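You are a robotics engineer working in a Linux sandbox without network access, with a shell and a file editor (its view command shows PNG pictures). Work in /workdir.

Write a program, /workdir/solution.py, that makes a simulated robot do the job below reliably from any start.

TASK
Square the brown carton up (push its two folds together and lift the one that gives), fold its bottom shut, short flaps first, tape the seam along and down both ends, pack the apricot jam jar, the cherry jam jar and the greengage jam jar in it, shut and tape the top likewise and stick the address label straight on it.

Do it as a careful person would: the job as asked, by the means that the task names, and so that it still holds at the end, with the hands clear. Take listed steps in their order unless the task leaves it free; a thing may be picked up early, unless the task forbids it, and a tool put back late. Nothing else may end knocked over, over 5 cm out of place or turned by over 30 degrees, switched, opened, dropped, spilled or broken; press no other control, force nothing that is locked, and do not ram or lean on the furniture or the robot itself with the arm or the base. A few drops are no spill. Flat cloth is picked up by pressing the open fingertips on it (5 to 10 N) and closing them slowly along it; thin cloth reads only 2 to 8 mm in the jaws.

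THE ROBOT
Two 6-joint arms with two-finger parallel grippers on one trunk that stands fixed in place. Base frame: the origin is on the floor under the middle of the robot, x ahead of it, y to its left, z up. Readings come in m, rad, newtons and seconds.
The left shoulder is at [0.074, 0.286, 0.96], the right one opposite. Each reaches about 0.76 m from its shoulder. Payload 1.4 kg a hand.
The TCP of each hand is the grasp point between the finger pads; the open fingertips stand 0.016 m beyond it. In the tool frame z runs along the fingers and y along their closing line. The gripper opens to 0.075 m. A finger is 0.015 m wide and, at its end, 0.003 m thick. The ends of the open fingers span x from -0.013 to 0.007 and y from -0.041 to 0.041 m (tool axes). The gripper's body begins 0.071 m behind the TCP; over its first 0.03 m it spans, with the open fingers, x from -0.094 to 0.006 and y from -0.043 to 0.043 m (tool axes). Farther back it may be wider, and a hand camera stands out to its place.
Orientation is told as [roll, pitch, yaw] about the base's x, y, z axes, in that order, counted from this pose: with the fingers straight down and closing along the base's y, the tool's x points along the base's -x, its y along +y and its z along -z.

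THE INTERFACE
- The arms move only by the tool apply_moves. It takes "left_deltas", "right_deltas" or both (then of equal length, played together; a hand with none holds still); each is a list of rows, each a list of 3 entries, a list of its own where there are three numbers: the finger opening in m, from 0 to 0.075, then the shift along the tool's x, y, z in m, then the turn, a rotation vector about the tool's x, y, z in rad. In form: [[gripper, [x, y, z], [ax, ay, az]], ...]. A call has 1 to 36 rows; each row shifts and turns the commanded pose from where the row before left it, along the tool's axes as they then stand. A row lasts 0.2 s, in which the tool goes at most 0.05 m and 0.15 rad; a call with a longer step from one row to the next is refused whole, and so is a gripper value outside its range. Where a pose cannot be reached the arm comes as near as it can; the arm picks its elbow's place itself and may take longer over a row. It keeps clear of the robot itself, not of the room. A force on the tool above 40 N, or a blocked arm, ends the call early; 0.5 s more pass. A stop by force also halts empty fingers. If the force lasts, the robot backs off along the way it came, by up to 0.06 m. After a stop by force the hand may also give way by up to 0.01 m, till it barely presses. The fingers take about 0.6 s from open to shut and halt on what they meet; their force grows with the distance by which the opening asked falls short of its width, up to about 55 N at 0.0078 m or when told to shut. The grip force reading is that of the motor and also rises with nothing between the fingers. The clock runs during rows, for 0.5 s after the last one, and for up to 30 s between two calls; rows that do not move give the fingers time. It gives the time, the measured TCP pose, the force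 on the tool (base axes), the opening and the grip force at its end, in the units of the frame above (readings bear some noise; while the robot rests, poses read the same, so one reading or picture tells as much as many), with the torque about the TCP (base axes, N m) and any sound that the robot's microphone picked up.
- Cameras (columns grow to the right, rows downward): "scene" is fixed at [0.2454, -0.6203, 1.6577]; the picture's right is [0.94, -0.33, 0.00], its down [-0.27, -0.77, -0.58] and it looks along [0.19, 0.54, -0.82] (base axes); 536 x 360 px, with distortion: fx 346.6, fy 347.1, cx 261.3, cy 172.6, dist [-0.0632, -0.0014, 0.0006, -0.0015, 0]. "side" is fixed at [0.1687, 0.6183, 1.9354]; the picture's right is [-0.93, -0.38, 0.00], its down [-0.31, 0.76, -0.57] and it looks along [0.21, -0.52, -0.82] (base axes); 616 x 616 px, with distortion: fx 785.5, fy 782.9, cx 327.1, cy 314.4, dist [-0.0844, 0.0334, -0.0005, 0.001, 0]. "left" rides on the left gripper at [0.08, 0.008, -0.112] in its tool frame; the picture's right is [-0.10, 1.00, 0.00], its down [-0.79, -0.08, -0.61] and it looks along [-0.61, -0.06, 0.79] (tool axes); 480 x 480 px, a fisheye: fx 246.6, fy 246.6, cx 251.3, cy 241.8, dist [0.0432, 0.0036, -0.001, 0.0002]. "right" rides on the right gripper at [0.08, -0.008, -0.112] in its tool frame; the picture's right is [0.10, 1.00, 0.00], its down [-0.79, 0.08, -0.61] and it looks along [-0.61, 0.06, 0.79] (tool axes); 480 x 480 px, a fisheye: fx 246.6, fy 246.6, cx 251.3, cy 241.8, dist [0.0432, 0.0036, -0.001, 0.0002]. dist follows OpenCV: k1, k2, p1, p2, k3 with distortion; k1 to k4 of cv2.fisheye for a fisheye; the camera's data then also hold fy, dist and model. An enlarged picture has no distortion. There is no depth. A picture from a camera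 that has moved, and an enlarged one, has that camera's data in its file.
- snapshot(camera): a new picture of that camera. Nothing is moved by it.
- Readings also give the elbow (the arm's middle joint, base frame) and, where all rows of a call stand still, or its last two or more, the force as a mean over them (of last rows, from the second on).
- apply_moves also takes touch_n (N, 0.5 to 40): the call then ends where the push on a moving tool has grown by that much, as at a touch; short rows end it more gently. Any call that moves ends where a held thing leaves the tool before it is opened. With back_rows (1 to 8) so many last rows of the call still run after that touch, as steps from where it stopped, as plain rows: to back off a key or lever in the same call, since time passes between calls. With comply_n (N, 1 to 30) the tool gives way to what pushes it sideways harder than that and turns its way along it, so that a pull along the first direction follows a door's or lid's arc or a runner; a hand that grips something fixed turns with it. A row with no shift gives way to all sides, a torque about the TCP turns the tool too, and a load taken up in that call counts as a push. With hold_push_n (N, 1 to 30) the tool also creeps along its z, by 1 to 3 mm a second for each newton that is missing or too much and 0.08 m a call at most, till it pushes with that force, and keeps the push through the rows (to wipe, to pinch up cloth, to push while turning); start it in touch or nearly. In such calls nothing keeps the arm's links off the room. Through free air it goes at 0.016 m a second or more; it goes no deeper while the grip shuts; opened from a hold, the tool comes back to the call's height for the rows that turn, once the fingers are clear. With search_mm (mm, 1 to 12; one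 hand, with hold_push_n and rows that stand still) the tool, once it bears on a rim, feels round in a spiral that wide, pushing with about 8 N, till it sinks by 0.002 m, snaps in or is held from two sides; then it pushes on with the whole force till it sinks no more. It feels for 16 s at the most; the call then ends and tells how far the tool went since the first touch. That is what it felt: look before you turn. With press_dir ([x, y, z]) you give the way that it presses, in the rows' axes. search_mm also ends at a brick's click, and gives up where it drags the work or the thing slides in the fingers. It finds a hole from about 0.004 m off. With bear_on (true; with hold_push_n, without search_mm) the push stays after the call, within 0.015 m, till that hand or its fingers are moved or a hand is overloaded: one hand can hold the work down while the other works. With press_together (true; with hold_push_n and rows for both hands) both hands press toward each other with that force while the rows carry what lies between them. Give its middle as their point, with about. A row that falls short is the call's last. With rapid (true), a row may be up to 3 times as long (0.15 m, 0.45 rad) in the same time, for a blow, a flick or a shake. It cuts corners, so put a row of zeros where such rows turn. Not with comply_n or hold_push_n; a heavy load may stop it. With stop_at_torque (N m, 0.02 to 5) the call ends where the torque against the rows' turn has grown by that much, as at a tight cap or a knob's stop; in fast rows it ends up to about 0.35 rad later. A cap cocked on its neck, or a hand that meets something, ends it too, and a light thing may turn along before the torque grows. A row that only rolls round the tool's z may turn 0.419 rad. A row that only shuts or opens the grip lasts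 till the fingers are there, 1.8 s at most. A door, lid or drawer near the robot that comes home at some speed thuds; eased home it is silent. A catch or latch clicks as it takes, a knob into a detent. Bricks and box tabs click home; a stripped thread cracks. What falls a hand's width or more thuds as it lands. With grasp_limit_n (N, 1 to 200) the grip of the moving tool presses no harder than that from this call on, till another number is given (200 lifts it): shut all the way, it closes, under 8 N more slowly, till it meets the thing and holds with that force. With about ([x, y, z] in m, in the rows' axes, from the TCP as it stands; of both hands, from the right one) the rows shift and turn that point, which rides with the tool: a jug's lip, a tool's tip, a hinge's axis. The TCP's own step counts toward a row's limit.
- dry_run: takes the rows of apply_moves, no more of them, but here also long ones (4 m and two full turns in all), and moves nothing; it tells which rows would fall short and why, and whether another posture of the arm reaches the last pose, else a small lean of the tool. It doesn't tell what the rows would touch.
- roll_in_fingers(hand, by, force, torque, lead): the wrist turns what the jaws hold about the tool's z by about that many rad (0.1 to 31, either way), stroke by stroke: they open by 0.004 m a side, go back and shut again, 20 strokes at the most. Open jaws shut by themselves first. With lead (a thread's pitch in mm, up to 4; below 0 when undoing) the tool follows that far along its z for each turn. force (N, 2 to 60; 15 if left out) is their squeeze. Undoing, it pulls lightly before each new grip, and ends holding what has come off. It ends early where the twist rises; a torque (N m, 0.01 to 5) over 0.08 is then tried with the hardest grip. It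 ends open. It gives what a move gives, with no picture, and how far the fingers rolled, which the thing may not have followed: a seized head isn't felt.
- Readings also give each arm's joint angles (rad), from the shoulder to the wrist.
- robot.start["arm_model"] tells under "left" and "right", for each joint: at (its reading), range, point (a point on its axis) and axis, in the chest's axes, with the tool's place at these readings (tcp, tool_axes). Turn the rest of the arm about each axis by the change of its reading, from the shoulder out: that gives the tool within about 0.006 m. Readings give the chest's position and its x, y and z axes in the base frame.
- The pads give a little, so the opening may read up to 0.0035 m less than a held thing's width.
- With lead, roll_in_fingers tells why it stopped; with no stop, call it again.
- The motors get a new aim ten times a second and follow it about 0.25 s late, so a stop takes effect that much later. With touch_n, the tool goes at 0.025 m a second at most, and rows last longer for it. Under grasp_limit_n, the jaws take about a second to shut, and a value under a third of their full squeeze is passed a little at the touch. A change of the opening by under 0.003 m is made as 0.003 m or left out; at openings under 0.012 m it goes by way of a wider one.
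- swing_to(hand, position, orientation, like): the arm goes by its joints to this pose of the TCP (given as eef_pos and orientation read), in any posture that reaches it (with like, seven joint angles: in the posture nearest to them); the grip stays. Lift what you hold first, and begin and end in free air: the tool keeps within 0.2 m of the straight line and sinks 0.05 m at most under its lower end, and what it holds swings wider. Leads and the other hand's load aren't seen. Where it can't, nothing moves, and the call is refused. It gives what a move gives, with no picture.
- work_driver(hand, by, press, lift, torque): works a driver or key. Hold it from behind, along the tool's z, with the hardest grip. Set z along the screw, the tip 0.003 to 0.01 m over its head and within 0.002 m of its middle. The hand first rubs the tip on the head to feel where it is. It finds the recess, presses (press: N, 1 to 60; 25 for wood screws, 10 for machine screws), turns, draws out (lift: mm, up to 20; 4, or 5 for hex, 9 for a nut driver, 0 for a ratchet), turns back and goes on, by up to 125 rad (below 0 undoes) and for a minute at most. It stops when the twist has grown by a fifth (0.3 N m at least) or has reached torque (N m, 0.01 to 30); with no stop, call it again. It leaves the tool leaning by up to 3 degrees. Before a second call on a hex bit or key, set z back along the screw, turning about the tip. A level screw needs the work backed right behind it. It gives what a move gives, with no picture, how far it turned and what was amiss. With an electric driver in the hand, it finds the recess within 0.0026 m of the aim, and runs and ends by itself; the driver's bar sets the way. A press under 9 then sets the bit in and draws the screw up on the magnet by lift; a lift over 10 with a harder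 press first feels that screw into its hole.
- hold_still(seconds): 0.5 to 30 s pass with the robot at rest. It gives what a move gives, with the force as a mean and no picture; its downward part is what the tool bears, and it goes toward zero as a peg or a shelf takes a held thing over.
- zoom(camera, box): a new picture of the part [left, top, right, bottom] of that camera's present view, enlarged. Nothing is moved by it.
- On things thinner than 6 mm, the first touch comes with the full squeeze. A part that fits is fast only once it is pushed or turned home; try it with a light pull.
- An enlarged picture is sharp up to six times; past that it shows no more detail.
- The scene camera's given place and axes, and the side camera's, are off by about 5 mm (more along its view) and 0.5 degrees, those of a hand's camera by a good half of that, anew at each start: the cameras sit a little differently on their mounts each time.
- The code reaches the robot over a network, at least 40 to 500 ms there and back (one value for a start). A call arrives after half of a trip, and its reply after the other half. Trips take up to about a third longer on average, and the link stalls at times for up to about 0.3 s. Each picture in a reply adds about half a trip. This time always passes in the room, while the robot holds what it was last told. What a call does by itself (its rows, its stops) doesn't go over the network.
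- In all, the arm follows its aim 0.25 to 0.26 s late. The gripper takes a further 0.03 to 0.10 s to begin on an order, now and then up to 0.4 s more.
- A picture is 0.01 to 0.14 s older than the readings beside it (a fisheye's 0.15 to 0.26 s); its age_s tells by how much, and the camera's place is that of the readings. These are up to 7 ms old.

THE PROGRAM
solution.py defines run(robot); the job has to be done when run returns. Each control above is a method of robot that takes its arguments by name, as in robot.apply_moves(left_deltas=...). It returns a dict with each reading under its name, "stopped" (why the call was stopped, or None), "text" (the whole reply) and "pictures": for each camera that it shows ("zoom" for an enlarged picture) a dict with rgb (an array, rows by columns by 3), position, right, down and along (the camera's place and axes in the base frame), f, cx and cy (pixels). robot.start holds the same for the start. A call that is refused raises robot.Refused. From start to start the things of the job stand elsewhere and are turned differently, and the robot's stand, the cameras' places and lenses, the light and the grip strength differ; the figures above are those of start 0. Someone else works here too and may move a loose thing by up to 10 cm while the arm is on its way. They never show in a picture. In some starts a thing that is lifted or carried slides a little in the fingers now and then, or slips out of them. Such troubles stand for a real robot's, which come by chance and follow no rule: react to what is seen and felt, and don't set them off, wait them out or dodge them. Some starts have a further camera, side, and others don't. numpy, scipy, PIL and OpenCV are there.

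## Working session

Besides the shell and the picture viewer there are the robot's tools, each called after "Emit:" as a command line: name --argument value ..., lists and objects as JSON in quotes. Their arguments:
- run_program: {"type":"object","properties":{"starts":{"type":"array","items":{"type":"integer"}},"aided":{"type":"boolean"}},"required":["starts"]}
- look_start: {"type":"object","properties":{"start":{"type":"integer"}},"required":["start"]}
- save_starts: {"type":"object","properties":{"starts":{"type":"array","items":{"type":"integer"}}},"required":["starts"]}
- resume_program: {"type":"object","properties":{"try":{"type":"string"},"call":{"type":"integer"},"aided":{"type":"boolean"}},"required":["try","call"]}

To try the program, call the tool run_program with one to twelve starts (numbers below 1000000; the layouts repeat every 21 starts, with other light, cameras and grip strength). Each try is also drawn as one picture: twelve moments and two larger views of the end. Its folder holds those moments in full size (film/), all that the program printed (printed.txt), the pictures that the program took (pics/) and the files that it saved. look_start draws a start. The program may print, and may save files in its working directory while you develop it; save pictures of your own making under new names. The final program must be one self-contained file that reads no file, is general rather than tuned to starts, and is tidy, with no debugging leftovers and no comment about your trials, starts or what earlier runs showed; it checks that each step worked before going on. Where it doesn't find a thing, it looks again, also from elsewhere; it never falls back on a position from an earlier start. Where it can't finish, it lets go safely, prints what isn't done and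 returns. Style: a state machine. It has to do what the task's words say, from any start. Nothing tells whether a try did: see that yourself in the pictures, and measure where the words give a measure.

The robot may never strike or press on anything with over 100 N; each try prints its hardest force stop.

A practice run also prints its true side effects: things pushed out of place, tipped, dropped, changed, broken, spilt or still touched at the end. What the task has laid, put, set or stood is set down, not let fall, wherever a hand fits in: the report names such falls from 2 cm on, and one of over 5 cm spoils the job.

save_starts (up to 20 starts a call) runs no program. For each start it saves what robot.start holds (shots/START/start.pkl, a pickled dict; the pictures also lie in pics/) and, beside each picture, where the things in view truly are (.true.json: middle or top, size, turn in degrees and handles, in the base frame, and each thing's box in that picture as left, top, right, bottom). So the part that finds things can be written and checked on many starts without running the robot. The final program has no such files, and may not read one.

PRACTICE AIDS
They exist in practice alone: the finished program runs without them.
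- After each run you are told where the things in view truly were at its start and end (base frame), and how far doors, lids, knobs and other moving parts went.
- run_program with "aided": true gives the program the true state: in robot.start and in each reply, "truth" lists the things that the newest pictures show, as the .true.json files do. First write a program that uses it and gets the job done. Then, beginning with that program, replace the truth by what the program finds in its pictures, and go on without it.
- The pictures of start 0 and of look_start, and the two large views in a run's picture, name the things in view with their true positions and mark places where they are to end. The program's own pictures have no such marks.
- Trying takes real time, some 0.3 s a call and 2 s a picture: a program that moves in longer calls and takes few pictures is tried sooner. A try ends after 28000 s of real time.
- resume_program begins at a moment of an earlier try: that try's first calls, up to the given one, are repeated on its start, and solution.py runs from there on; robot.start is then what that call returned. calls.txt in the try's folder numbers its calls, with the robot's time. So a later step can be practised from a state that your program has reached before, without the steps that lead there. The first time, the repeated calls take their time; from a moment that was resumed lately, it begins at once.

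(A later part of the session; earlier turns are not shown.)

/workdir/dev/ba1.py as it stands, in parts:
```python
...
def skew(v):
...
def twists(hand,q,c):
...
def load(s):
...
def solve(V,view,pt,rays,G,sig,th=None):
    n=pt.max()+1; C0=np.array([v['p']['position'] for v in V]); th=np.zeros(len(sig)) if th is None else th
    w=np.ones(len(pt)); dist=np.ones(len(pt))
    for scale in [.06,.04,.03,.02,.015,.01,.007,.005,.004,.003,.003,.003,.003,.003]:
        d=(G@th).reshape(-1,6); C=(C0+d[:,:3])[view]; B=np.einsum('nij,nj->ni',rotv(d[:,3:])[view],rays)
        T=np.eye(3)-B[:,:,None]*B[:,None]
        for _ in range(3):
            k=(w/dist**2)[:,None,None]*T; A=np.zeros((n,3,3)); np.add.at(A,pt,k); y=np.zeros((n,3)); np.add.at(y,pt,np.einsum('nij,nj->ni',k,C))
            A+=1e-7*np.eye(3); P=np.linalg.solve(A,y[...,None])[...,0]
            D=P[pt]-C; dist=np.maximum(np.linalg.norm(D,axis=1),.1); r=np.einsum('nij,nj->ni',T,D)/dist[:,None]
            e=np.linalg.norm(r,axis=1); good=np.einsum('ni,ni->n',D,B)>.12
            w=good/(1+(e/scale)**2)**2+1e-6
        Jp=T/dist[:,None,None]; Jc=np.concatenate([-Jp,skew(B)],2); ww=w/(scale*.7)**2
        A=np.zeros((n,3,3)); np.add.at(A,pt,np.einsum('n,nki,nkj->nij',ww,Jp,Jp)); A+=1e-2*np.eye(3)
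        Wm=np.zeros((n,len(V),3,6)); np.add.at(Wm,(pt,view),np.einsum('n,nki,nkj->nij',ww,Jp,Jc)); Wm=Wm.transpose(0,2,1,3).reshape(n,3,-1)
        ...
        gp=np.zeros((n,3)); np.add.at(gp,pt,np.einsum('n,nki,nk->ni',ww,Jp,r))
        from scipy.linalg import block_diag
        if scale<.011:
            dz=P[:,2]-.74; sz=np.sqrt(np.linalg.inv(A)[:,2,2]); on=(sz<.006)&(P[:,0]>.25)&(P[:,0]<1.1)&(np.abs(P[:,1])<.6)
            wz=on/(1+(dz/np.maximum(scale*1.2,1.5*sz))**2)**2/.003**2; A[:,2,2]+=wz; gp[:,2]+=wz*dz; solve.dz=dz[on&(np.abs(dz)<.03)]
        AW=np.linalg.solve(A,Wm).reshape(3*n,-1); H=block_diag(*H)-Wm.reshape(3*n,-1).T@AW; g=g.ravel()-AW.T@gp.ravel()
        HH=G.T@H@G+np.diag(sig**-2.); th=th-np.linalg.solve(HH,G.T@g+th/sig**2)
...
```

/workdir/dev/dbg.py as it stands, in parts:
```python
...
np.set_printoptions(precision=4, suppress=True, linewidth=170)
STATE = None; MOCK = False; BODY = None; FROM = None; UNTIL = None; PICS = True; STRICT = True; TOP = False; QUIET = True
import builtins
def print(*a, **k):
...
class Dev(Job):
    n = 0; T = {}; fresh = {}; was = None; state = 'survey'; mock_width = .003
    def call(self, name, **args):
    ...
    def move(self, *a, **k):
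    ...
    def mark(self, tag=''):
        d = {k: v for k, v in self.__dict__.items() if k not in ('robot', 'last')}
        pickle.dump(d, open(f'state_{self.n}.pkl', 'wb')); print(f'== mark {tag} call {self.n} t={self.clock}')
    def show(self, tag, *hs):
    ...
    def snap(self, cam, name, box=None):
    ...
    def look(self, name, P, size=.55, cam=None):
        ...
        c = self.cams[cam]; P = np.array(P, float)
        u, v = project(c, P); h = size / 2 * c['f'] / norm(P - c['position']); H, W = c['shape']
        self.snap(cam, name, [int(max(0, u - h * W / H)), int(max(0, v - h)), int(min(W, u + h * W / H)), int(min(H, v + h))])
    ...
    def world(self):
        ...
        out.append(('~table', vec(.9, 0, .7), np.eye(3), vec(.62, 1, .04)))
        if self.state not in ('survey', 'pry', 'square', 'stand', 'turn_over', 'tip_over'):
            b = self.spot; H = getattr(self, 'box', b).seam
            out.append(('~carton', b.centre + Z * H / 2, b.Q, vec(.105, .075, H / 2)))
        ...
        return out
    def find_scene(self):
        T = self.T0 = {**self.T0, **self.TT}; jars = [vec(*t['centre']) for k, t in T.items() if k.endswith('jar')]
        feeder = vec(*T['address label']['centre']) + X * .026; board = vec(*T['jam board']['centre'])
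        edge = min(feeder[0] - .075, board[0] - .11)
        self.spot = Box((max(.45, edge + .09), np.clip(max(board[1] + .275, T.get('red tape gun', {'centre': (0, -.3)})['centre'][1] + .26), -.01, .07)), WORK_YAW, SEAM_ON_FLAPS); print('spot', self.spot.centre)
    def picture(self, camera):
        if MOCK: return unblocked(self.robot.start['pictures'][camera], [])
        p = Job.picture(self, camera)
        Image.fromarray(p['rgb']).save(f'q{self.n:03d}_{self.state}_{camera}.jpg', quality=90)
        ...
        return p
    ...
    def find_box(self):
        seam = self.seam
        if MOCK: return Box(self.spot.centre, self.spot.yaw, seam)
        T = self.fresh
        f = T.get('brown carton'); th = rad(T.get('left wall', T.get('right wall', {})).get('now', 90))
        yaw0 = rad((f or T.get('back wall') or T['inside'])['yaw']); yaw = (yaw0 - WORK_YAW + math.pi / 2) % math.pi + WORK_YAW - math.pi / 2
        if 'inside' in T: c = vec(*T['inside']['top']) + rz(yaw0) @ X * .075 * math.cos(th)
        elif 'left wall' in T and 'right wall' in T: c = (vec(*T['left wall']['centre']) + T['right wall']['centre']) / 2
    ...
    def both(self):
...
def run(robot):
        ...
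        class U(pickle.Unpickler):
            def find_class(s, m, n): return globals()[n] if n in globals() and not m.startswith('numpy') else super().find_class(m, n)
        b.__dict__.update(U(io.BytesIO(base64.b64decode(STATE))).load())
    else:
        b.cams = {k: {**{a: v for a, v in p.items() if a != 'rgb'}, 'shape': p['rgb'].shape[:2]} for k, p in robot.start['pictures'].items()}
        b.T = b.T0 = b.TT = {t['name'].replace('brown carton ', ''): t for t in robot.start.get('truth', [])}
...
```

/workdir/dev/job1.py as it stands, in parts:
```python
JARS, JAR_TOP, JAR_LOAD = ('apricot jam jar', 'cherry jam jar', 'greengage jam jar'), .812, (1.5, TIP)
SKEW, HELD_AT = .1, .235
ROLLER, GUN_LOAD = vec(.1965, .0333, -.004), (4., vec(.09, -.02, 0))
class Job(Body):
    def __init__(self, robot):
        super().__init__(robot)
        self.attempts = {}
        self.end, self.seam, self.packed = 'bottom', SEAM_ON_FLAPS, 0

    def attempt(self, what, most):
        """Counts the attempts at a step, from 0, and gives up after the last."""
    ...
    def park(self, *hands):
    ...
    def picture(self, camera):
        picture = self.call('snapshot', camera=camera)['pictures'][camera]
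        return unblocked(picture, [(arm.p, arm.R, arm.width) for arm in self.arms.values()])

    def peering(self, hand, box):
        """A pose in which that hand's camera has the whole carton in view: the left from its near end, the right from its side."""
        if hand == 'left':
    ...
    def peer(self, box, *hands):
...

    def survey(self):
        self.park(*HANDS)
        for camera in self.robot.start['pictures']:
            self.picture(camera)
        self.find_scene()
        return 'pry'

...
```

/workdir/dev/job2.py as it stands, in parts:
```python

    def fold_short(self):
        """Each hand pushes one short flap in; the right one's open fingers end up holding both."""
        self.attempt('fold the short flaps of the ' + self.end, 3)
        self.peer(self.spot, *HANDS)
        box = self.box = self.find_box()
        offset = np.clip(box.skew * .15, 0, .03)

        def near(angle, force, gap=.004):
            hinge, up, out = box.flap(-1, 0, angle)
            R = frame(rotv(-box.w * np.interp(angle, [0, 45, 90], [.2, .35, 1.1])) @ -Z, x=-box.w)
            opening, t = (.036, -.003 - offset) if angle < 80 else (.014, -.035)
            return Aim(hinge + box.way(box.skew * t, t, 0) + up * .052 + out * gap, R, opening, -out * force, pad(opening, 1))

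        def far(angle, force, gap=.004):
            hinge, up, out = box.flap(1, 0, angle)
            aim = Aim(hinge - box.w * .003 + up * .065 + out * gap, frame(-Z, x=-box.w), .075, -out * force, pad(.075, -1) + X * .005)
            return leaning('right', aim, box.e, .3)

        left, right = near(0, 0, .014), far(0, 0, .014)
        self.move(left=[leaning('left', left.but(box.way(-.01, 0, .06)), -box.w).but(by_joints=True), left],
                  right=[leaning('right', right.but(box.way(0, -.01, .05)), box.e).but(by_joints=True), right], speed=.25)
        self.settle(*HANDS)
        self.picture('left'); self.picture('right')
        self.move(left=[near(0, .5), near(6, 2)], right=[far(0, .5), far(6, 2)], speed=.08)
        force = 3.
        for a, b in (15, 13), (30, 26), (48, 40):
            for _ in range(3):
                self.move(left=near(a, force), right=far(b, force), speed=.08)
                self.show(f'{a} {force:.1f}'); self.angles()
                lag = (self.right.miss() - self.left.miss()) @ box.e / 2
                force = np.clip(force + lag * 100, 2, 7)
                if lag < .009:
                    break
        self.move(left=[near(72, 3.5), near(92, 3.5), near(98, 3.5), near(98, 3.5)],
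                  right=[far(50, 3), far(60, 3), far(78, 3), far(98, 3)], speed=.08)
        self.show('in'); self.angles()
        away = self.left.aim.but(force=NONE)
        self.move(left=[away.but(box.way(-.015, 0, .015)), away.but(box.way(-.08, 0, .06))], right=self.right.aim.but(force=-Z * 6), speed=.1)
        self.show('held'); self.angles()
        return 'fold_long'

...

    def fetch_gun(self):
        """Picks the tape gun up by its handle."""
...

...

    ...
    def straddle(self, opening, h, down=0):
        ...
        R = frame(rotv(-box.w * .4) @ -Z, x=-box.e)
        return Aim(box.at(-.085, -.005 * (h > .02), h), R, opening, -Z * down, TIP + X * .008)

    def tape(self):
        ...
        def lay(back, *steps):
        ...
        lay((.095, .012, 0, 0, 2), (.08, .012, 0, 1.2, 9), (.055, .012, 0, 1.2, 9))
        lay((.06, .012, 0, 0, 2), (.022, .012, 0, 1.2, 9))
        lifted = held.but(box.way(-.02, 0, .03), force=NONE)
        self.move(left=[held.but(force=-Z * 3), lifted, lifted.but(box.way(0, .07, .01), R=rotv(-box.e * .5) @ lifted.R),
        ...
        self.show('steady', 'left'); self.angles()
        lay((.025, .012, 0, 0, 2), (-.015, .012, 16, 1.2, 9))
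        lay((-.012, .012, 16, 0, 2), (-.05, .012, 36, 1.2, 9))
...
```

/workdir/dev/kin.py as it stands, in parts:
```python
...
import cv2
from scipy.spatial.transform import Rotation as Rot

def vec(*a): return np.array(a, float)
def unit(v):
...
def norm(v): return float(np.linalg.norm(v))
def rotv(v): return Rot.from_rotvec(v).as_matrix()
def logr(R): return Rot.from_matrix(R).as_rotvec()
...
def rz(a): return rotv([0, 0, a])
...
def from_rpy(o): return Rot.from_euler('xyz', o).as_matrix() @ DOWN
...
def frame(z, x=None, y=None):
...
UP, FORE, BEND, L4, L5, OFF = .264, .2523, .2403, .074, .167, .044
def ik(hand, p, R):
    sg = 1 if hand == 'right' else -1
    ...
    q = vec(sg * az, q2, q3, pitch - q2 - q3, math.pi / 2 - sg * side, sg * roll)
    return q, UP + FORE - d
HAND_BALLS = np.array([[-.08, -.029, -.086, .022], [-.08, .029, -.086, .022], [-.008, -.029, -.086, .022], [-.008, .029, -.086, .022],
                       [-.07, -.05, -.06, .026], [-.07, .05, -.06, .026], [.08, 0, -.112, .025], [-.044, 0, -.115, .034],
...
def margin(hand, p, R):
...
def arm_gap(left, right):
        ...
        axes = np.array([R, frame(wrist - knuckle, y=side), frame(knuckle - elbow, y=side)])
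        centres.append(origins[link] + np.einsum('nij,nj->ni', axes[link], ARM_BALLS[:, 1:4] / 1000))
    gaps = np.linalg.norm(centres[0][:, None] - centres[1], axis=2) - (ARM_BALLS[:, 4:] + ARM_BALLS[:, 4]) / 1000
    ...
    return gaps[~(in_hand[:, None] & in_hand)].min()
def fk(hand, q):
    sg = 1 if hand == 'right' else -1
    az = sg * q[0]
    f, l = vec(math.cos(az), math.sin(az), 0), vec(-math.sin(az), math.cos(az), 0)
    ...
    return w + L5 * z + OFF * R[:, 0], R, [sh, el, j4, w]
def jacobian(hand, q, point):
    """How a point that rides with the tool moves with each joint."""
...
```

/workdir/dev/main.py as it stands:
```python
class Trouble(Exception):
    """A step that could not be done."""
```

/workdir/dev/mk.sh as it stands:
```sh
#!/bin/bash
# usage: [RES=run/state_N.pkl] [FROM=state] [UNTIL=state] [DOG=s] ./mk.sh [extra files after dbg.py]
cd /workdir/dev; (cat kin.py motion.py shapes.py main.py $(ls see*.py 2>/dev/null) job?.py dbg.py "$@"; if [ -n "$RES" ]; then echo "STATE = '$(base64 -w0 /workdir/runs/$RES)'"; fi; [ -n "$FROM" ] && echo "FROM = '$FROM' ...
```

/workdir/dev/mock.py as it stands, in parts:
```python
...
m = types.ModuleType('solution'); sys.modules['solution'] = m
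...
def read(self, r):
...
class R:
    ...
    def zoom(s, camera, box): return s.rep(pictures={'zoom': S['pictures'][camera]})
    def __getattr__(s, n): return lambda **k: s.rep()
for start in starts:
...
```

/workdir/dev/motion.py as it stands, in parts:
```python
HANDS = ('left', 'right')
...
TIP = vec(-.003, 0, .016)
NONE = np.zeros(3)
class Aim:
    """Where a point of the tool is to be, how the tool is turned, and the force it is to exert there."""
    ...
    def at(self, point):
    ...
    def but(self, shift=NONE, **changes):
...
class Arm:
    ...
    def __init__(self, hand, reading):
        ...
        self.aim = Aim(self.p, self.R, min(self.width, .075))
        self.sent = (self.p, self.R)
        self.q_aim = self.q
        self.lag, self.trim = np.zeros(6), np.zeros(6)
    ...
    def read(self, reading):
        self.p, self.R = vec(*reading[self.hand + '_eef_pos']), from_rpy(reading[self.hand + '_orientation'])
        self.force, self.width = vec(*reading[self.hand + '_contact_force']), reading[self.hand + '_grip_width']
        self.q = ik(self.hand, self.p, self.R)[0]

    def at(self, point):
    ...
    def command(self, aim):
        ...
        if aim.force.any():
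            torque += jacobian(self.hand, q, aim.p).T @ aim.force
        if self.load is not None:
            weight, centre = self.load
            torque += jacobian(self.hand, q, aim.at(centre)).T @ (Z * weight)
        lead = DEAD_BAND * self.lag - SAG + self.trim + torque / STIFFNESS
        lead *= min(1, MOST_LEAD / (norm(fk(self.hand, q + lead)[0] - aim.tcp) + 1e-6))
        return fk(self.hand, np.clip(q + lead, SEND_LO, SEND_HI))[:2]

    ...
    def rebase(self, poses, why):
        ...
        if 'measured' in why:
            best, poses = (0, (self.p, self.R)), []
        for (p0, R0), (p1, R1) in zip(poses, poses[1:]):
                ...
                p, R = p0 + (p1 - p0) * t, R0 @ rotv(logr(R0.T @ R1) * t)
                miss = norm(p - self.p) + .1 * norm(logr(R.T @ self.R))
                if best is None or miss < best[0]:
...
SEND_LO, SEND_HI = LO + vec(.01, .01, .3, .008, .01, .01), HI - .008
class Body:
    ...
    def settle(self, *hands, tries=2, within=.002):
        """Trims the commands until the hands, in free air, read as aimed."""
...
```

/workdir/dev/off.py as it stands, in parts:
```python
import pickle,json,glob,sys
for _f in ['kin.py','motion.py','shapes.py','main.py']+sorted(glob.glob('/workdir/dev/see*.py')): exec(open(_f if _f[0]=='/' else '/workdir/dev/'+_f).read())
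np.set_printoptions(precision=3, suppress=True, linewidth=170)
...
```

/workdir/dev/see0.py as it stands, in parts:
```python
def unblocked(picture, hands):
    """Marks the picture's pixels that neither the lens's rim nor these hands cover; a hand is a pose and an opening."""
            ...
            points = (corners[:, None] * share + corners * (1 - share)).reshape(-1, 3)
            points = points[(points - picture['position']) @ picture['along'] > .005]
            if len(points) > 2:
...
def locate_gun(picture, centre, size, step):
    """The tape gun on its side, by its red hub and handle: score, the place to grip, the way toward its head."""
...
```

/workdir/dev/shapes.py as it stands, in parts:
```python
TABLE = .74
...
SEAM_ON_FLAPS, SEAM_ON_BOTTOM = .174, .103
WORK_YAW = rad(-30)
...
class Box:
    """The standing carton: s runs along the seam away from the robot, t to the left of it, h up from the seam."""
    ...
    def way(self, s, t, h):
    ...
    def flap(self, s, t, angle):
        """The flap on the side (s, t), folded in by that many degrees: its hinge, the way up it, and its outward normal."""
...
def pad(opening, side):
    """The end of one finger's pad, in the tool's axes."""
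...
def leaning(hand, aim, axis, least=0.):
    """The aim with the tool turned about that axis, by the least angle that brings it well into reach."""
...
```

```bash
cd /workdir/dev; cat > /tmp/poses.py <<'E'
__name__='x'; exec(open('/workdir/dev/ba1.py').read())
rng=np.random.default_rng(1); C=[]
look=unit(vec(-.42,0,.91))
while len(C)<400:
    c=rng.uniform([.2,.1,.95],[.5,.5,1.15]); T=vec(.68,rng.uniform(-.05,.1),.78); psi=rng.uniform(-1.6,1.6)
    F=frame(T-c,x=-Z)@rz(psi); R=F@frame(look,x=X).T; p=c-R@vec(.08,0,-.112)
    if margin('left',p,R)>.2 and p[2]>.9 and p[1]>.16 and p[0]<.55 and (p+R@vec(-.09,0,-.08))[2]>.9:
        q=ik('left',p,R)[0]; G=twists('left',q,c); N=G@np.diag(np.array([.003,.0015,.001,.004,.004,.003])**2)@G.T+np.diag([.0015]*3+[.002]*3)**2
        Rg=np.eye(6); Rg[:3,3:]=-skew(c-T); J=np.hstack([G,Rg]); C.append((q,p,c,J.T@np.linalg.inv(N)@J))
P0=np.diag(np.array([.016,.003,.004,.03,.025,.03,.02,.02,.002,.01,.01,.02])**-2.)
def cost(ix): S=np.linalg.inv(P0+sum(C[i][3] for i in ix)); return np.sqrt(np.diag(S))[:6]
for n in 4,5,6:
    ix=list(range(n))
    for _ in range(3):
        for k in range(n): ix[k]=min(range(len(C)),key=lambda i:(cost(ix[:k]+[i]+ix[k+1:])**2*[4,0,0,1,1,.5]).sum()+(i in ix[:k]+ix[k+1:]))
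    print(n,cost(ix)*1e3)
    for i in sorted(ix,key=lambda i:C[i][0][5]): print('  ',np.round(C[i][0],2),C[i][1],C[i][2])
E
OMP_NUM_THREADS=1 timeout 200 python3 /tmp/poses.py
```

```text
4 [8.032 2.627 3.631 5.603 4.044 5.036]
   [ 0.31 -0.45  2.62 -0.09  1.53 -1.7 ] [0.409 0.226 0.995] [0.35  0.333 1.057]
   [ 0.39 -0.97  2.47  0.65  1.69 -1.41] [0.301 0.269 1.051] [0.226 0.37  1.107]
   [-0.27  0.94  0.93  1.25  0.65 -0.37] [0.525 0.298 0.914] [0.424 0.381 0.957]
   [-0.31  0.26  1.59  1.09  0.83 -0.21] [0.415 0.303 1.   ] [0.301 0.359 1.053]
5 [7.693 2.504 3.611 5.14  3.523 4.49 ]
   [ 0.31 -0.45  2.62 -0.09  1.53 -1.7 ] [0.409 0.226 0.995] [0.35  0.333 1.057]
   [-0.58 -0.35  2.02  1.14  0.83 -1.63] [0.318 0.373 1.029] [0.24  0.483 1.058]
   [ 0.39 -0.97  2.47  0.65  1.69 -1.41] [0.301 0.269 1.051] [0.226 0.37  1.107]
   [-0.27  0.94  0.93  1.25  0.65 -0.37] [0.525 0.298 0.914] [0.424 0.381 0.957]
   [-0.22  0.63  1.08  1.28  0.76  0.48] [0.494 0.258 1.022] [0.398 0.294 1.114]
6 [7.074 2.543 3.554 5.349 3.62  4.365]
   [ 0.31 -0.45  2.62 -0.09  1.53 -1.7 ] [0.409 0.226 0.995] [0.35  0.333 1.057]
   [ 0.39 -0.97  2.47  0.65  1.69 -1.41] [0.301 0.269 1.051] [0.226 0.37  1.107]
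   [-0.56 -0.01  2.16  0.87  0.59 -0.25] [0.328 0.311 0.96 ] [0.203 0.356 0.996]
   [-0.31  0.26  1.59  1.09  0.83 -0.21] [0.415 0.303 1.   ] [0.301 0.359 1.053]
   [-0.04  0.48  1.44  0.92  0.71  0.32] [0.469 0.181 0.991] [0.366 0.246 1.056]
   [-0.22  0.63  1.08  1.28  0.76  0.48] [0.494 0.258 1.022] [0.398 0.294 1.114]
```

```bash
cd /workdir/dev; sed -i '/^for n in 4,5,6:/,$d' /tmp/poses.py; cat >> /tmp/poses.py <<'E'
for q,p,c,_ in sorted(C,key=lambda x:-x[0][5])[:8]+sorted(C,key=lambda x:x[2][1])[:6]: print(np.round(q,2),p,c)
E
OMP_NUM_THREADS=1 timeout 200 python3 /tmp/poses.py
```

```text
[-0.07  0.25  2.5  -0.57  0.77  1.29] [0.429 0.175 0.912] [0.306 0.193 0.969]
[-0.02 -0.01  2.12  0.34  0.87  1.12] [0.419 0.17  1.002] [0.307 0.184 1.081]
[-0.22 -0.35  2.57  0.14  0.75  1.03] [0.343 0.212 0.978] [0.22  0.221 1.04 ]
[-0.22  0.19  2.53 -0.35  0.52  0.89] [0.383 0.208 0.91 ] [0.258 0.247 0.953]
[-0.03  0.02  1.94  0.62  0.82  0.83] [0.405 0.173 1.024] [0.294 0.202 1.099]
[-0.37 -0.32  2.32  0.62  0.61  0.83] [0.33  0.239 1.024] [0.213 0.255 1.095]
[-0.23 -0.04  2.35  0.19  0.68  0.79] [0.384 0.222 0.961] [0.262 0.246 1.019]
[-0.11  0.04  1.75  0.91  0.79  0.78] [0.402 0.197 1.062] [0.296 0.224 1.145]
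[-0.02 -0.01  2.12  0.34  0.87  1.12] [0.419 0.17  1.002] [0.307 0.184 1.081]
[ 0.24 -0.24  2.17  0.51  1.36  0.5 ] [0.365 0.17  0.982] [0.236 0.186 1.027]
[0.06 0.43 1.51 0.72 1.02 0.67] [0.497 0.164 0.975] [0.386 0.187 1.053]
[ 0.1  -0.32  1.95  0.9   1.09  0.69] [0.325 0.17  1.066] [0.205 0.189 1.131]
[0.04 0.66 0.95 1.2  0.98 0.7 ] [0.515 0.167 1.022] [0.419 0.19  1.117]
[-0.07  0.25  2.5  -0.57  0.77  1.29] [0.429 0.175 0.912] [0.306 0.193 0.969]
```

```bash
cd /workdir/dev; cat > see1.py <<'E'


ZERO_ERROR, PLAY = vec(.016, .003, .004, .03, .025, .03), vec(.003, .0015, .001, .004, .004, .003)
MOUNT_ERROR = {True: np.repeat([.002, .004], 3), False: np.repeat([.005, .007], 3)}


def crossing(v):
    """The matrices that take the cross product with these vectors."""
    return np.cross(np.eye(3), v[..., None, :])


def corrected(picture, joints, mount):
    """The picture with its camera where it truly is, given the errors of the joints' readings and of its mount."""
    place, axes = picture['position'] + picture['axes'] @ mount[:3], picture['axes'] @ rotv(mount[3:])
    hand = picture['camera']
    if hand in HANDS:
        (p0, R0, _), (p1, R1, _) = fk(hand, picture['q'] - ZEROS[hand]), fk(hand, picture['q'] + joints)
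        place, axes = p1 + R1 @ R0.T @ (place - p0), R1 @ R0.T @ axes
    return {**picture, 'position': place, 'axes': axes}


def features(picture):
    """The picture's SIFT features: their rays in the camera's axes, and their descriptors."""
    grey = cv2.createCLAHE(2., (4, 4)).apply(cv2.cvtColor(picture['rgb'], cv2.COLOR_RGB2GRAY))
    points, descriptors = cv2.SIFT_create(1800, contrastThreshold=.015).detectAndCompute(grey, picture['clear'])
    if len(points) < 20:
        return np.zeros((0, 3)), np.zeros((0, 128))
    return rays_of(picture, np.array([point.pt for point in points]) - .25), np.sqrt(descriptors / descriptors.sum(1, keepdims=True))


def matches(pictures, found, a, b):
    """The numbers of the features that two pictures share."""
    (rays_a, looks_a), (rays_b, looks_b) = found[a], found[b]
    if min(len(rays_a), len(rays_b)) == 0:
        return np.zeros((2, 0), int)
    normals = np.cross(unit(pictures[b]['position'] - pictures[a]['position']), rays_a @ pictures[a]['axes'].T)
    alike = looks_a @ looks_b.T * (np.abs((normals @ pictures[b]['axes']).astype(np.float32) @ rays_b.T.astype(np.float32)) < .16)
    partner, (second, first) = alike.argmax(1), np.partition(alike, -2, axis=1)[:, -2:].T
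    good = np.nonzero((1 - first < .62 * (1 - second)) & (first > .85) & (alike.argmax(0)[partner] == np.arange(len(partner))))[0]
    if len(good) >= 12:
        ends = [rays[:, :2] / rays[:, 2:] for rays in (rays_a[good], rays_b[partner[good]])]
        fits = cv2.findEssentialMat(*ends, np.eye(3), cv2.RANSAC, .99, .008, 400)[1]
        if fits is not None and fits.sum() >= 12:
            return np.array([good, partner[good]])[:, fits[:, 0] > 0]
    return np.zeros((2, 0), int)


def tracks(pictures):
    """Each sighting of a spot that shows in several pictures: the picture's number, the spot's number, the ray."""
    found = [features(picture) for picture in pictures]
    starts = np.cumsum([0] + [len(rays) for rays, _ in found])
    links = np.hstack([matches(pictures, found, a, b) + starts[[a, b], None] for b in range(len(found)) for a in range(b)])
    spot = connected_components(coo_matrix((np.ones(links.shape[1]), links), (starts[-1],) * 2), directed=False)[1]
    count = np.bincount(spot)[spot]
    kept = np.nonzero((count > 1) & (count <= len(found)))[0]
    return np.searchsorted(starts, kept, 'right') - 1, np.unique(spot[kept], return_inverse=True)[1], np.vstack([rays for rays, _ in found])[kept]


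def summed(index, values, count):
    total = np.zeros((count,) + values.shape[1:])
    np.add.at(total, index, values)
    return total


def calibration(pictures):
    """Adjusts the joints' zeros and the cameras' mounts until all pictures agree on the room and on the table's height.
    Gives both, and the number of sightings that agree."""
    view, spot, rays = tracks(pictures)
    cameras, views, spots = sorted({picture['camera'] for picture in pictures}), len(pictures), spot.max(initial=0) + 1
    spread = np.concatenate([ZERO_ERROR] * len(cameras) + [MOUNT_ERROR[camera in HANDS] for camera in cameras] + [PLAY] * views)
    blocks = [(cameras.index(picture['camera']), len(cameras) + cameras.index(picture['camera']), 2 * len(cameras) + k)
              for k, picture in enumerate(pictures)]
    effect = np.zeros((views, 6, len(spread) // 6, 6))
    for k, (picture, (zero, mount, play)) in enumerate(zip(pictures, blocks)):
        effect[k, :, mount] = np.kron(np.eye(2), picture['axes'])
        if picture['camera'] in HANDS:
            effect[k, :, zero] = effect[k, :, play] = twists(picture['camera'], picture['q'], picture['position'])
    effect = effect.reshape(6 * views, -1)
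    errors, weight, distance = np.zeros((len(spread) // 6, 6)), np.ones(len(spot)), np.ones(len(spot))
    for scale in .06, .04, .03, .02, .015, .01, .007, .005, .004, .003, .003, .003, .003:
        now = [corrected(picture, errors[zero] + errors[play], errors[mount]) for picture, (zero, mount, play) in zip(pictures, blocks)]
        eye = np.array([picture['position'] for picture in now])[view]
        ray = np.einsum('nij,nj->ni', np.array([picture['axes'] for picture in now])[view], rays)
        across = np.eye(3) - ray[:, :, None] * ray[:, None]
        for _ in range(3):
            pull = across * (weight / distance ** 2)[:, None, None]
            places = np.linalg.solve(summed(spot, pull, spots) + 1e-7 * np.eye(3), summed(spot, pull @ eye[..., None], spots))[..., 0]
            sight = places[spot] - eye
            distance = np.maximum(np.linalg.norm(sight, axis=1), .1)
            miss = across @ sight[..., None] / distance[:, None, None]
            weight = ((sight * ray).sum(1) > .12) / (1 + (miss ** 2).sum((1, 2)) / scale ** 2) ** 2 + 1e-6
        by_place = across / distance[:, None, None]
        rows = np.concatenate([by_place, -by_place, crossing(ray), miss], 2)
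        normal = rows.swapaxes(1, 2) @ rows * (weight / (.7 * scale) ** 2)[:, None, None]
        own, slope = summed(spot, normal[:, :3, :3], spots) + .01 * np.eye(3), summed(spot, normal[:, :3, 9], spots)
        height, vague = places[:, 2] - TABLE, np.sqrt(np.linalg.inv(own)[:, 2, 2])
        on_table = (scale < .011) * (vague < .006) / (1 + (height / np.maximum(1.2 * scale, 1.5 * vague)) ** 2) ** 2 / .003 ** 2
        own[:, 2, 2] += on_table
        slope[:, 2] += on_table * height
        shared = summed(spot * views + view, normal[:, :3, 3:9], spots * views).reshape(spots, views, 3, 6).swapaxes(1, 2).reshape(spots, 3, -1)
        reduced = np.linalg.solve(own, shared).reshape(3 * spots, -1)
        stiffness = block_diag(*summed(view, normal[:, 3:9, 3:9], views)) - shared.reshape(3 * spots, -1).T @ reduced
        push = summed(view, normal[:, 3:9, 9], views).ravel() - reduced.T @ slope.ravel()
        errors -= np.linalg.solve(effect.T @ stiffness @ effect + np.diag(spread ** -2), effect.T @ push + errors.ravel() / spread ** 2).reshape(-1, 6)
    agreeing = {camera: int(sum((weight[view == k] > .3).sum() for k, picture in enumerate(pictures) if picture['camera'] == camera)) for camera in cameras}
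    return dict(zip(cameras, errors)), dict(zip(cameras, errors[len(cameras):])), agreeing
E
python3 - <<'E'
s=open('kin.py').read()
s=s.replace("from scipy.spatial.transform import Rotation as Rot\n","from scipy.linalg import block_diag\nfrom scipy.sparse import coo_matrix\nfrom scipy.sparse.csgraph import connected_components\nfrom scipy.spatial.transform import Rotation as Rot\n")
s=s.replace("def ik(hand, p, R):","ZEROS = {'left': np.zeros(6), 'right': np.zeros(6)}\ndef ik(hand, p, R):")
s=s.replace("    return q, UP + FORE - d\n","    return q - ZEROS[hand], UP + FORE - d\n")
s=s.replace("""def fk(hand, q):
    sg = 1 if hand == 'right' else -1
""","""def fk(hand, q):
    sg, q = 1 if hand == 'right' else -1, q + ZEROS[hand]
""")
a=s.index("def jacobian"); 
s=s[:a]+'''def twists(hand, q, point):
    """How a point that rides with the tool moves, and how the tool turns, with each joint."""
    p, R, _ = fk(hand, q)
    moved = [fk(hand, q + step)[:2] for step in np.eye(6) * 1e-4]
    return np.column_stack([np.r_[p2 + R2 @ R.T @ (point - p) - point, logr(R2 @ R.T)] for p2, R2 in moved]) / 1e-4


def fisheye(angle, k):
    square = angle * angle
    return angle * (1 + square * (k[0] + square * (k[1] + square * (k[2] + square * k[3]))))


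def project(picture, points):
    """The pixels at which these points show."""
    x, y, z = np.moveaxis((points - picture['position']) @ picture['axes'], -1, 0)
    k = picture['dist']
    if picture.get('model') == 'fisheye':
        r = np.hypot(x, y) + 1e-12
        scale = fisheye(np.arctan2(r, z), k) / r
        u, v = x * scale, y * scale
    else:
        u, v = np.clip(x / z, -1.5, 1.5), np.clip(y / z, -1.5, 1.5)
        r2 = u * u + v * v
        scale = 1 + r2 * (k[0] + r2 * (k[1] + r2 * k[4]))
        u, v = u * scale + 2 * k[2] * u * v + k[3] * (r2 + 2 * u * u), v * scale + k[2] * (r2 + 2 * v * v) + 2 * k[3] * u * v
    return np.stack([picture['cx'] + picture['f'] * u, picture['cy'] + picture['fy'] * v], -1)


def rays_of(picture, pixels):
    """The ways in which these pixels look, in the camera's axes."""
    flat = (pixels - [picture['cx'], picture['cy']]) / [picture['f'], picture['fy']]
    if picture.get('model') == 'fisheye':
        r, angles = np.hypot(*flat.T) + 1e-9, np.linspace(0, 1.6, 400)
        angle = np.interp(r, fisheye(angles, picture['dist']), angles)
        return np.column_stack([flat * (np.sin(angle) / r)[:, None], np.cos(angle)])
    rays = np.column_stack([cv2.undistortPoints(flat[:, None], np.eye(3), picture['dist'])[:, 0], np.ones(len(flat))])
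    return rays / np.linalg.norm(rays, axis=1, keepdims=True)
'''
open('kin.py','w').write(s)

s=open('motion.py').read()
s=s.replace("        self.sent = (self.p, self.R)\n        self.q_aim","        self.sent = self.raw\n        self.q_aim")
s=s.replace("""        self.p, self.R = vec(*reading[self.hand + '_eef_pos']), from_rpy(reading[self.hand + '_orientation'])
""","""        self.raw = vec(*reading[self.hand + '_eef_pos']), from_rpy(reading[self.hand + '_orientation'])
""").replace("""        self.q = ik(self.hand, self.p, self.R)[0]
""","""        self.q = ik(self.hand, *self.raw)[0] + ZEROS[self.hand]
        self.p, self.R, _ = fk(self.hand, self.q)

    def set_zeros(self, zeros):
        ZEROS[self.hand] = zeros
        self.p, self.R, _ = fk(self.hand, self.q)
        self.aim = Aim(*fk(self.hand, self.q_aim)[:2], self.aim.grip)
""")
s=s.replace("jacobian(self.hand, q, aim.p).T","twists(self.hand, q, aim.p)[:3].T").replace("jacobian(self.hand, q, aim.at(centre)).T","twists(self.hand, q, aim.at(centre))[:3].T")
s=s.replace("np.clip(q + lead, SEND_LO, SEND_HI))[:2]","np.clip(q + lead, SEND_LO, SEND_HI) - ZEROS[self.hand])[:2]")
s=s.replace("best, poses = (0, (self.p, self.R)), []","best, poses = (0, self.raw), []").replace("miss = norm(p - self.p) + .1 * norm(logr(R.T @ self.R))","miss = norm(p - self.raw[0]) + .1 * norm(logr(R.T @ self.raw[1]))")
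open('motion.py','w').write(s)

s=open('see0.py').read()
s=s.replace("@ picture['along'] > .005","@ picture['axes'][:, 2] > .005")
open('see0.py','w').write(s)

s=open('job1.py').read()
s=s.replace("""        picture = self.call('snapshot', camera=camera)['pictures'][camera]
        return unblocked(""","""        picture = self.call('snapshot', camera=camera)['pictures'][camera]
        picture = {**picture, 'camera': camera, 'q': self.arms[camera].q if camera in HANDS else None,
                   'axes': np.column_stack([picture['right'], picture['down'], picture['along']])}
        picture = corrected(picture, np.zeros(6), self.mounts.get(camera, np.zeros(6)))
        return unblocked(""")
s=s.replace("        self.attempts = {}\n","        self.attempts, self.mounts = {}, {}\n        self.fixed = [camera for camera in robot.start['pictures'] if camera not in HANDS]\n")
s=s.replace("""    def survey(self):
        self.park(*HANDS)
        for camera in self.robot.start['pictures']:
            self.picture(camera)
""","""    def calibrate(self):
        \"\"\"Looks at the table from several postures, to learn how the hands and cameras truly lie.\"\"\"
        self.park(*HANDS)
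        pictures = [self.picture(camera) for camera in self.fixed]
        for posture in LOOKOUTS:
            self.move(speed=.3, rest=1, **{hand: Aim(*fk(hand, posture)[:2], .075, by_joints=True) for hand in HANDS})
            pictures += [self.picture(hand) for hand in HANDS]
        zeros, self.mounts, agreeing = calibration(pictures)
        print('calibration', {k: np.round(zeros[k] * 1e3) for k in HANDS}, {k: np.round(v * 1e3) for k, v in self.mounts.items()}, agreeing)
        for hand in HANDS:
            self.arms[hand].set_zeros(zeros[hand])
        return 'survey'

    def survey(self):
        self.park(*HANDS)
        for camera in self.robot.start['pictures']:
            self.picture(camera)
""")
s=s.replace("SKEW, HELD_AT","""LOOKOUTS = np.array([[.39, -.9, 2.47, .6, 1.69, -1.41], [-.58, -.35, 2.02, 1.14, .83, -1.63], [-.27, .9, .97, 1.25, .65, -.37],
                     [-.07, .2, 2.4, -.45, .77, 1.29], [.22, -.26, 2.15, .55, 1.36, .4]])
SKEW, HELD_AT""")
open('job1.py','w').write(s)

s=open('dbg.py').read()
s=s.replace("state = 'survey'; mock","state = 'calibrate'; mock")
s=s.replace("if self.state not in ('survey',","if self.state not in ('calibrate', 'survey',")
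s=s.replace("if k not in ('robot', 'last')}","if k not in ('robot', 'last')}; d['zeros'] = ZEROS")
s=s.replace("        b.__dict__.update(U(io.BytesIO(base64.b64decode(STATE))).load())","        b.__dict__.update(U(io.BytesIO(base64.b64decode(STATE))).load()); ZEROS.update(b.zeros)")
s=s.replace("'shape': p['rgb'].shape[:2]}","'shape': p['rgb'].shape[:2], 'axes': np.column_stack([p['right'], p['down'], p['along']])}")
s=s.replace("        if MOCK: return unblocked(self.robot.start['pictures'][camera], [])\n","        if MOCK: return Job.picture(self, camera)\n")
s=s.replace("    def find_scene(self):\n","    def calibrate(self):\n        if MOCK: globals()['calibration'] = lambda p: ({h: np.zeros(6) for h in HANDS}, {}, {})\n        return Job.calibrate(self)\n    def find_scene(self):\n")
s=s.replace("T.get('red tape gun', {'centre': (0, -.3)})['centre'][1] + .26","locate_gun(self.picture('scene'), vec(.66, -.26), (.6, .4), .002)[1][1] + .205")
open('dbg.py','w').write(s)
s=open('job2.py').read()
a=s.index("    def fold_short"); b=s.index("    def fetch_gun")
s=s[:a]+'''    def fold_short(self):
        """Each hand pushes one short flap in; the right one's open fingers end up holding both."""
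        self.attempt('fold the short flaps of the ' + self.end, 3)
        self.peer(self.spot, *HANDS)
        box = self.box = self.find_box()
        offset = np.clip(box.skew * .15, 0, .03)

        def near(angle, force, gap=.004):
            hinge, up, out = box.flap(-1, 0, angle)
            R = frame(rotv(-box.w * np.interp(angle, [0, 45, 90], [.2, .35, 1.1])) @ -Z, x=-box.w)
            opening, t = (.036, -.003 - offset * (1 - angle / 100)) if angle < 80 else (.014, -.035)
            return Aim(hinge + box.way(box.skew * t * (angle == 0), t, 0) + up * .06 + out * gap, R, opening, -out * force, pad(opening, 1))

        def far(angle, force, gap=.004):
            hinge, up, out = box.flap(1, 0, angle)
            aim = Aim(hinge - box.w * .003 + up * .063 + out * gap, frame(-Z, x=-box.w), .075, -out * force, pad(.075, -1) + X * .005)
            return leaning('right', aim, box.e, .3)

        left, right = near(0, 0, .014), far(0, 0, .014)
        self.move(left=[leaning('left', left.but(box.way(-.01, 0, .06)), -box.w).but(by_joints=True), left],
                  right=[leaning('right', right.but(box.way(0, -.01, .05)), box.e).but(by_joints=True), right], speed=.25)
        self.settle(*HANDS)
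        self.picture('left'); self.picture('right')
        self.move(left=[near(0, .5), near(6, 2)], right=[far(0, .5), far(6, 2)], speed=.08)
        force = 3.5
        for a, b in (16, 13), (32, 26), (48, 40):
            for _ in range(4):
                self.move(left=near(a, force), right=far(b, force), speed=.08)
                self.show(f'{a} {force:.1f}'); self.angles()
                lag = (self.right.miss() - self.left.miss()) @ box.e / 2
                force = np.clip(force + lag * 150, 2, 10)
                if lag < .006:
                    break
        self.move(left=[near(72, 3.5), near(92, 3.5), near(98, 3.5), near(98, 3.5)],
                  right=[far(50, 3), far(60, 3), far(78, 3), far(98, 3)], speed=.08)
        self.show('in'); self.angles()
        away = self.left.aim.but(force=NONE)
        self.move(left=[away.but(box.way(-.015, 0, .015)), away.but(box.way(-.08, 0, .06))], right=self.right.aim.but(force=-Z * 6), speed=.1)
        self.show('held'); self.angles()
        return 'fold_long'

    def fold_long(self):
        """The left hand pinches each long flap by its corner and turns it in, so that it takes a set."""

        def pinch(side, angle, grip=0, back=0., weight=0.):
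            hinge, up, out = self.box.flap(0, side, angle)
            R = frame(self.box.e * math.sin(lean) - up * math.cos(lean), x=-up)
            return Aim(hinge - self.box.e * .077 + up * .042 + out * .002 - R[:, 2] * back, R, grip, -Z * weight, TIP)

        for side in 1, -1:
            for lean in np.arange(1.3, .9, -.05):
                if all(margin('left', aim.tcp, aim.R) > .06 for aim in (pinch(side, 0, back=.055), pinch(side, 73), pinch(side, 44, back=.05))):
                    break
            print('lean', lean)
            self.move(left=pinch(side, 0, .045, .055), speed=.15, rest=1)
            self.picture('left')
            self.box = self.find_box()
            self.move(left=pinch(side, 0, .045, .04), speed=.15)
            self.settle('left')
            self.move(left=pinch(side, 0, .045), speed=.08)
            self.move(left=pinch(side, 0), rest=3)
            self.show('shut', 'left'); self.angles()
            if self.left.width < .001: raise Trouble('missed the long flap')
            self.move(left=[pinch(side, angle, weight=4) for angle in (5, 20, 36)], speed=.08)
            self.show('36', 'left'); self.angles()
            if side == 1:
                lifted = self.right.aim.but(force=NONE)
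                self.move(right=[lifted.but(self.box.way(0, -.01, .02)), leaning('right', lifted.but(self.box.way(0, -.02, .1)), self.box.e)], speed=.12)
            self.move(left=[pinch(side, angle, weight=4) for angle in (54, 73)], speed=.08, rest=15,
                      right=self.peering('right', self.box) if side == 1 else None)
            self.show('72', 'left'); self.angles()
            self.move(left=[pinch(side, 58, weight=2), pinch(side, 44)], speed=.1)
            if norm(self.box.centre - self.spot.centre) > .02 or abs(self.box.yaw - self.spot.yaw) > .1:
                self.box = Box(self.spot.centre, self.spot.yaw, self.seam)
                self.move(left=pinch(side, 44).but(force=Z * .5), speed=.06)
                self.settle('left')
            self.show('44', 'left'); self.angles()
            self.move(left=pinch(side, 44, .026), rest=1)
            self.move(left=pinch(side, 44, .026, .06), speed=.1)
            self.angles('let go')
        self.move(left=self.left.aim.but(self.box.way(0, .03, .06)))
        self.move(left=self.peering('left', self.box), speed=.25)
        self.picture('left'); self.picture('right')
        self.park('right')
        return 'fetch_gun'

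'''+s[b:]
s=s.replace("box.at(-.085, -.005 * (h > .02), h)","box.at(-.076, 0, h)")
open('job2.py','w').write(s)
s=open('mock.py').read()
s=s.replace("    def __getattr__(s, n)","    def snapshot(s, camera): return {'text': '', 'stopped': None, 'pictures': S['pictures']}\n    def __getattr__(s, n)")
open('mock.py','w').write(s)
s=open('dbg.py').read()
s=s.replace("""        T = self.fresh
        f = T.get('brown carton'); th""","""        T = self.fresh
        for c in self.fixed:
            if 'inside' not in T: self.snap(c, 'x'); T = {**T, **self.T}
        f = T.get('brown carton'); th""")
open('dbg.py','w').write(s)
E
DOG=3600 ./mk.sh; timeout 900 python3 mock.py 0 8 10 19
cat > /tmp/t1.py <<'E'
exec(open('/workdir/dev/off.py').read())
for s in 12,3:
    P=[]
    for f in sorted(glob.glob(f'/workdir/runs/091_start{s}/q*.pkl'))[:14]:
        p,T,h,TT=pickle.load(open(f,'rb')); cam=f[:-4].split('_')[-1]
        if cam in('scene','side') and 'survey' not in f: continue
        P.append({**p,'camera':cam,'q':ik(cam,*h[cam][:2])[0] if cam in h else None,'axes':np.column_stack([p['right'],p['down'],p['along']])})
    t=time.time(); z,m,a=calibration(P); print(time.time()-t,{k:np.round(z[k]*1e3) for k in HANDS},{k:np.round(v*1e3) for k,v in m.items()},a)
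E
OMP_NUM_THREADS=1 timeout 200 python3 /tmp/t1.py
```

```text
ok
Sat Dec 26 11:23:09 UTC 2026
sim time 644
fold_short 0 arms Lfinger-Rfinger(+7) -9mm line 790 (start 19) n=4
fold_short 0 left ~long1 body 2mm line 790 (start 10) n=4
tape 0 left LEAD  -10mm line 927 (start 10) n=4
roll 0 left LEAD  -9mm line 906 (start 10) n=4
tape 0 GUARD  -9mm line 938 (start 0) n=4
roll 0 right ~carton blade -1mm line 906 (start 0) n=4
tape 0 right ~carton blade 1mm line 956 (start 0) n=4
return_gun 0 right ~table roll 1mm line 968 (start 10) n=4
pack 0 right cherry jam jar finger 6mm line 1071 (start 19) n=3
pack 0 right short1 camera 6mm line 1081 (start 19) n=4
label 0 left label feeder finger 3mm line 1120 (start 19) n=3
park 605 MARGIN left 0.02 [0.38 0.17 1.45 1.52 1.56 0.37] [0.307 0.182 1.027] (start 8) n=1
pry 0 right TRUNK  -5mm line 670 (start 8) n=2
fetch_gun 0 right ~carton body 0mm line 852 (start 8) n=1
roll 0 arms Lupper-Rhandle(+7) -12mm line 906 (start 19) n=2
return_gun 0 right ~carton body -3mm line 967 (start 8) n=1
turn_over 1025 MARGIN left -0.04 [ 0.83  0.53  2.75 -1.58  1.88  0.04] [0.369 0.032 0.864] (start 19) n=2
turn_over 1026 MARGIN left -0.04 [ 0.83  0.53  2.75 -1.58  1.88  0.04] [0.369 0.032 0.864] (start 19) n=2
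pack 1079 MARGIN right 0.02 [0.7  1.31 0.42 1.36 1.23 1.2 ] [0.401 0.109 0.831] (start 19) n=3
pack 1081 MARGIN right 0.01 [0.7  1.37 0.39 1.35 1.24 1.21] [0.4   0.108 0.808] (start 19) n=3
pack 1083 MARGIN right 0.01 [0.7  1.37 0.4  1.34 1.24 1.21] [0.4   0.108 0.806] (start 19) n=3
pack 1085 MARGIN right 0.01 [0.7  1.37 0.39 1.35 1.24 1.21] [0.4   0.108 0.808] (start 19) n=3
pack 1086 MARGIN right 0.01 [0.7  1.31 0.38 1.39 1.23 1.2 ] [0.4   0.108 0.84 ] (start 19) n=3
pack 0 right long-1 finger 6mm line 1086 (start 8) n=3
fold_long 0 left TRUNK  7mm line 820 (start 19) n=2
roll 0 GUARD  7mm line 906 (start 19) n=1
pack 0 right greengage jam jar finger 5mm line 1070 (start 19) n=1
roll 0 right TRUNK  3mm line 906 (start 19) n=1
5.20820689201355 {'left': array([ -9.,   1.,   1., -21.,  -0.,  76.]), 'right': array([-23.,   3.,   5., -11., -55.,  19.])} {'left': array([ 4.,  2., -3., -3.,  7.,  1.]), 'right': array([ 2.,  4.,  1., -1.,  2.,  0.]), 'scene': array([ 3.,  0., -0.,  2.,  8.,  1.]), 'side': array([-0.,  1.,  1., -7.,  2.,  1.])} {'left': 497, 'right': 589, 'scene': 15, 'side': 44}
4.911419868469238 {'left': array([ -4.,   0.,   2., -21., -12., -13.]), 'right': array([ -8.,   0.,   2.,  -1., -16., -25.])} {'left': array([ 2.,  2., -2., -6., -2., -3.]), 'right': array([-0., -2., -1., -1., -0., -1.]), 'scene': array([ -8.,   2.,   8.,   4.,   2., -11.]), 'side': array([-3.,  4., -5., -6., -2.,  1.])} {'left': 515, 'right': 878, 'scene': 170, 'side': 53}
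```

```bash
cd /workdir/dev; python3 - <<'E'
s=open('job2.py').read()
s=s.replace("else (.014, -.035)","else (.014, -.039)").replace("+ up * .06 + out * gap, R, opening","+ up * np.interp(angle, [48, 92], [.06, .054]) + out * gap, R, opening")
s=s.replace("""            if norm(self.box.centre - self.spot.centre) > .02 or abs(self.box.yaw - self.spot.yaw) > .1:
                self.box = Box(self.spot.centre, self.spot.yaw, self.seam)""","""            if norm(self.box.centre - self.taping_spot.centre) > .015 or abs(self.box.yaw - WORK_YAW) > .08:
                self.box = Box(self.taping_spot.centre, WORK_YAW, self.seam)""")
s=s.replace("box.at(-.076, 0, h)","box.at(-.078, 0, h)").replace("lifted = held.but(box.way(-.02, 0, .03), force=NONE)","lifted = held.but(box.way(-.03, 0, .03), force=NONE)").replace("(.022, .012, 0, 1.2, 9))","(.027, .012, 0, 1.2, 9))").replace("lay((.025, .012, 0, 0, 2)","lay((.03, .012, 0, 0, 2)")
open('job2.py','w').write(s)
s=open('dbg.py').read()
a=s.index("        self.spot = Box((max(.45"); b=s.index("\n",a)
s=s[:a]+"""        gun = locate_gun(self.picture('scene'), vec(.66, -.26), (.6, .4), .002)[1]
        self.spot = Box((max(.45, edge + .09), np.clip(board[1] + .275, -.01, .04)), WORK_YAW, SEAM_ON_FLAPS)
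        self.taping_spot = Box((self.spot.centre[0], np.clip(gun[1] + .215 - (gun[0] - .6) * .4, self.spot.centre[1], .06)), WORK_YAW, SEAM_ON_FLAPS); print('spot', self.spot.centre, self.taping_spot.centre, gun)"""+s[b:]
s=s.replace("b = self.spot; H = getattr(self, 'box', b).seam","b = getattr(self, 'box', self.spot); H = b.seam")
s=s.replace("        if MOCK: return Box(self.spot.centre, self.spot.yaw, seam)","        if MOCK: return Box((self.box if self.state in ('fold_long', 'aim_gun', 'tip_over', 'label') else self.spot).centre, self.spot.yaw, seam)")
open('dbg.py','w').write(s)
E
DOG=3600 ./mk.sh; timeout 900 python3 mock.py 0 8 10 19 15 3 | grep -v "^pack\|LEAD\|blade"
```

```text
ok
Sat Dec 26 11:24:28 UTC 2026
sim time 635
fold_short 0 arms Lfinger-Rfinger(+7) -6mm line 790 (start 10) n=6
fold_short 0 left ~long1 body 4mm line 790 (start 8) n=6
tape 0 GUARD  -2mm line 938 (start 10) n=6
return_gun 0 right ~table roll 1mm line 968 (start 10) n=6
label 0 left label feeder finger 3mm line 1120 (start 19) n=5
park 605 MARGIN left 0.02 [0.38 0.17 1.45 1.52 1.56 0.37] [0.307 0.182 1.027] (start 8) n=1
pry 0 right TRUNK  -5mm line 670 (start 8) n=4
fetch_gun 0 right ~carton body -0mm line 852 (start 8) n=2
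roll 0 arms Lupper-Rhandle(+7) -9mm line 906 (start 8) n=2
return_gun 0 right ~carton body -4mm line 967 (start 8) n=1
fold_long 0 left TRUNK  7mm line 820 (start 8) n=2
fold_long 825 MARGIN left 0.04 [ 0.31  0.69  2.62 -1.49  0.77  1.15] [0.357 0.05  0.855] (start 15) n=1
label 0 left TRUNK  -0mm line 1116 (start 15) n=2
```

```bash
cd /workdir/dev; sed -i 's/STRICT = True/STRICT = False/' dbg.py
DOG=3000 ./mk.sh
```

```text
ok
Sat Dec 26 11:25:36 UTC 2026
```

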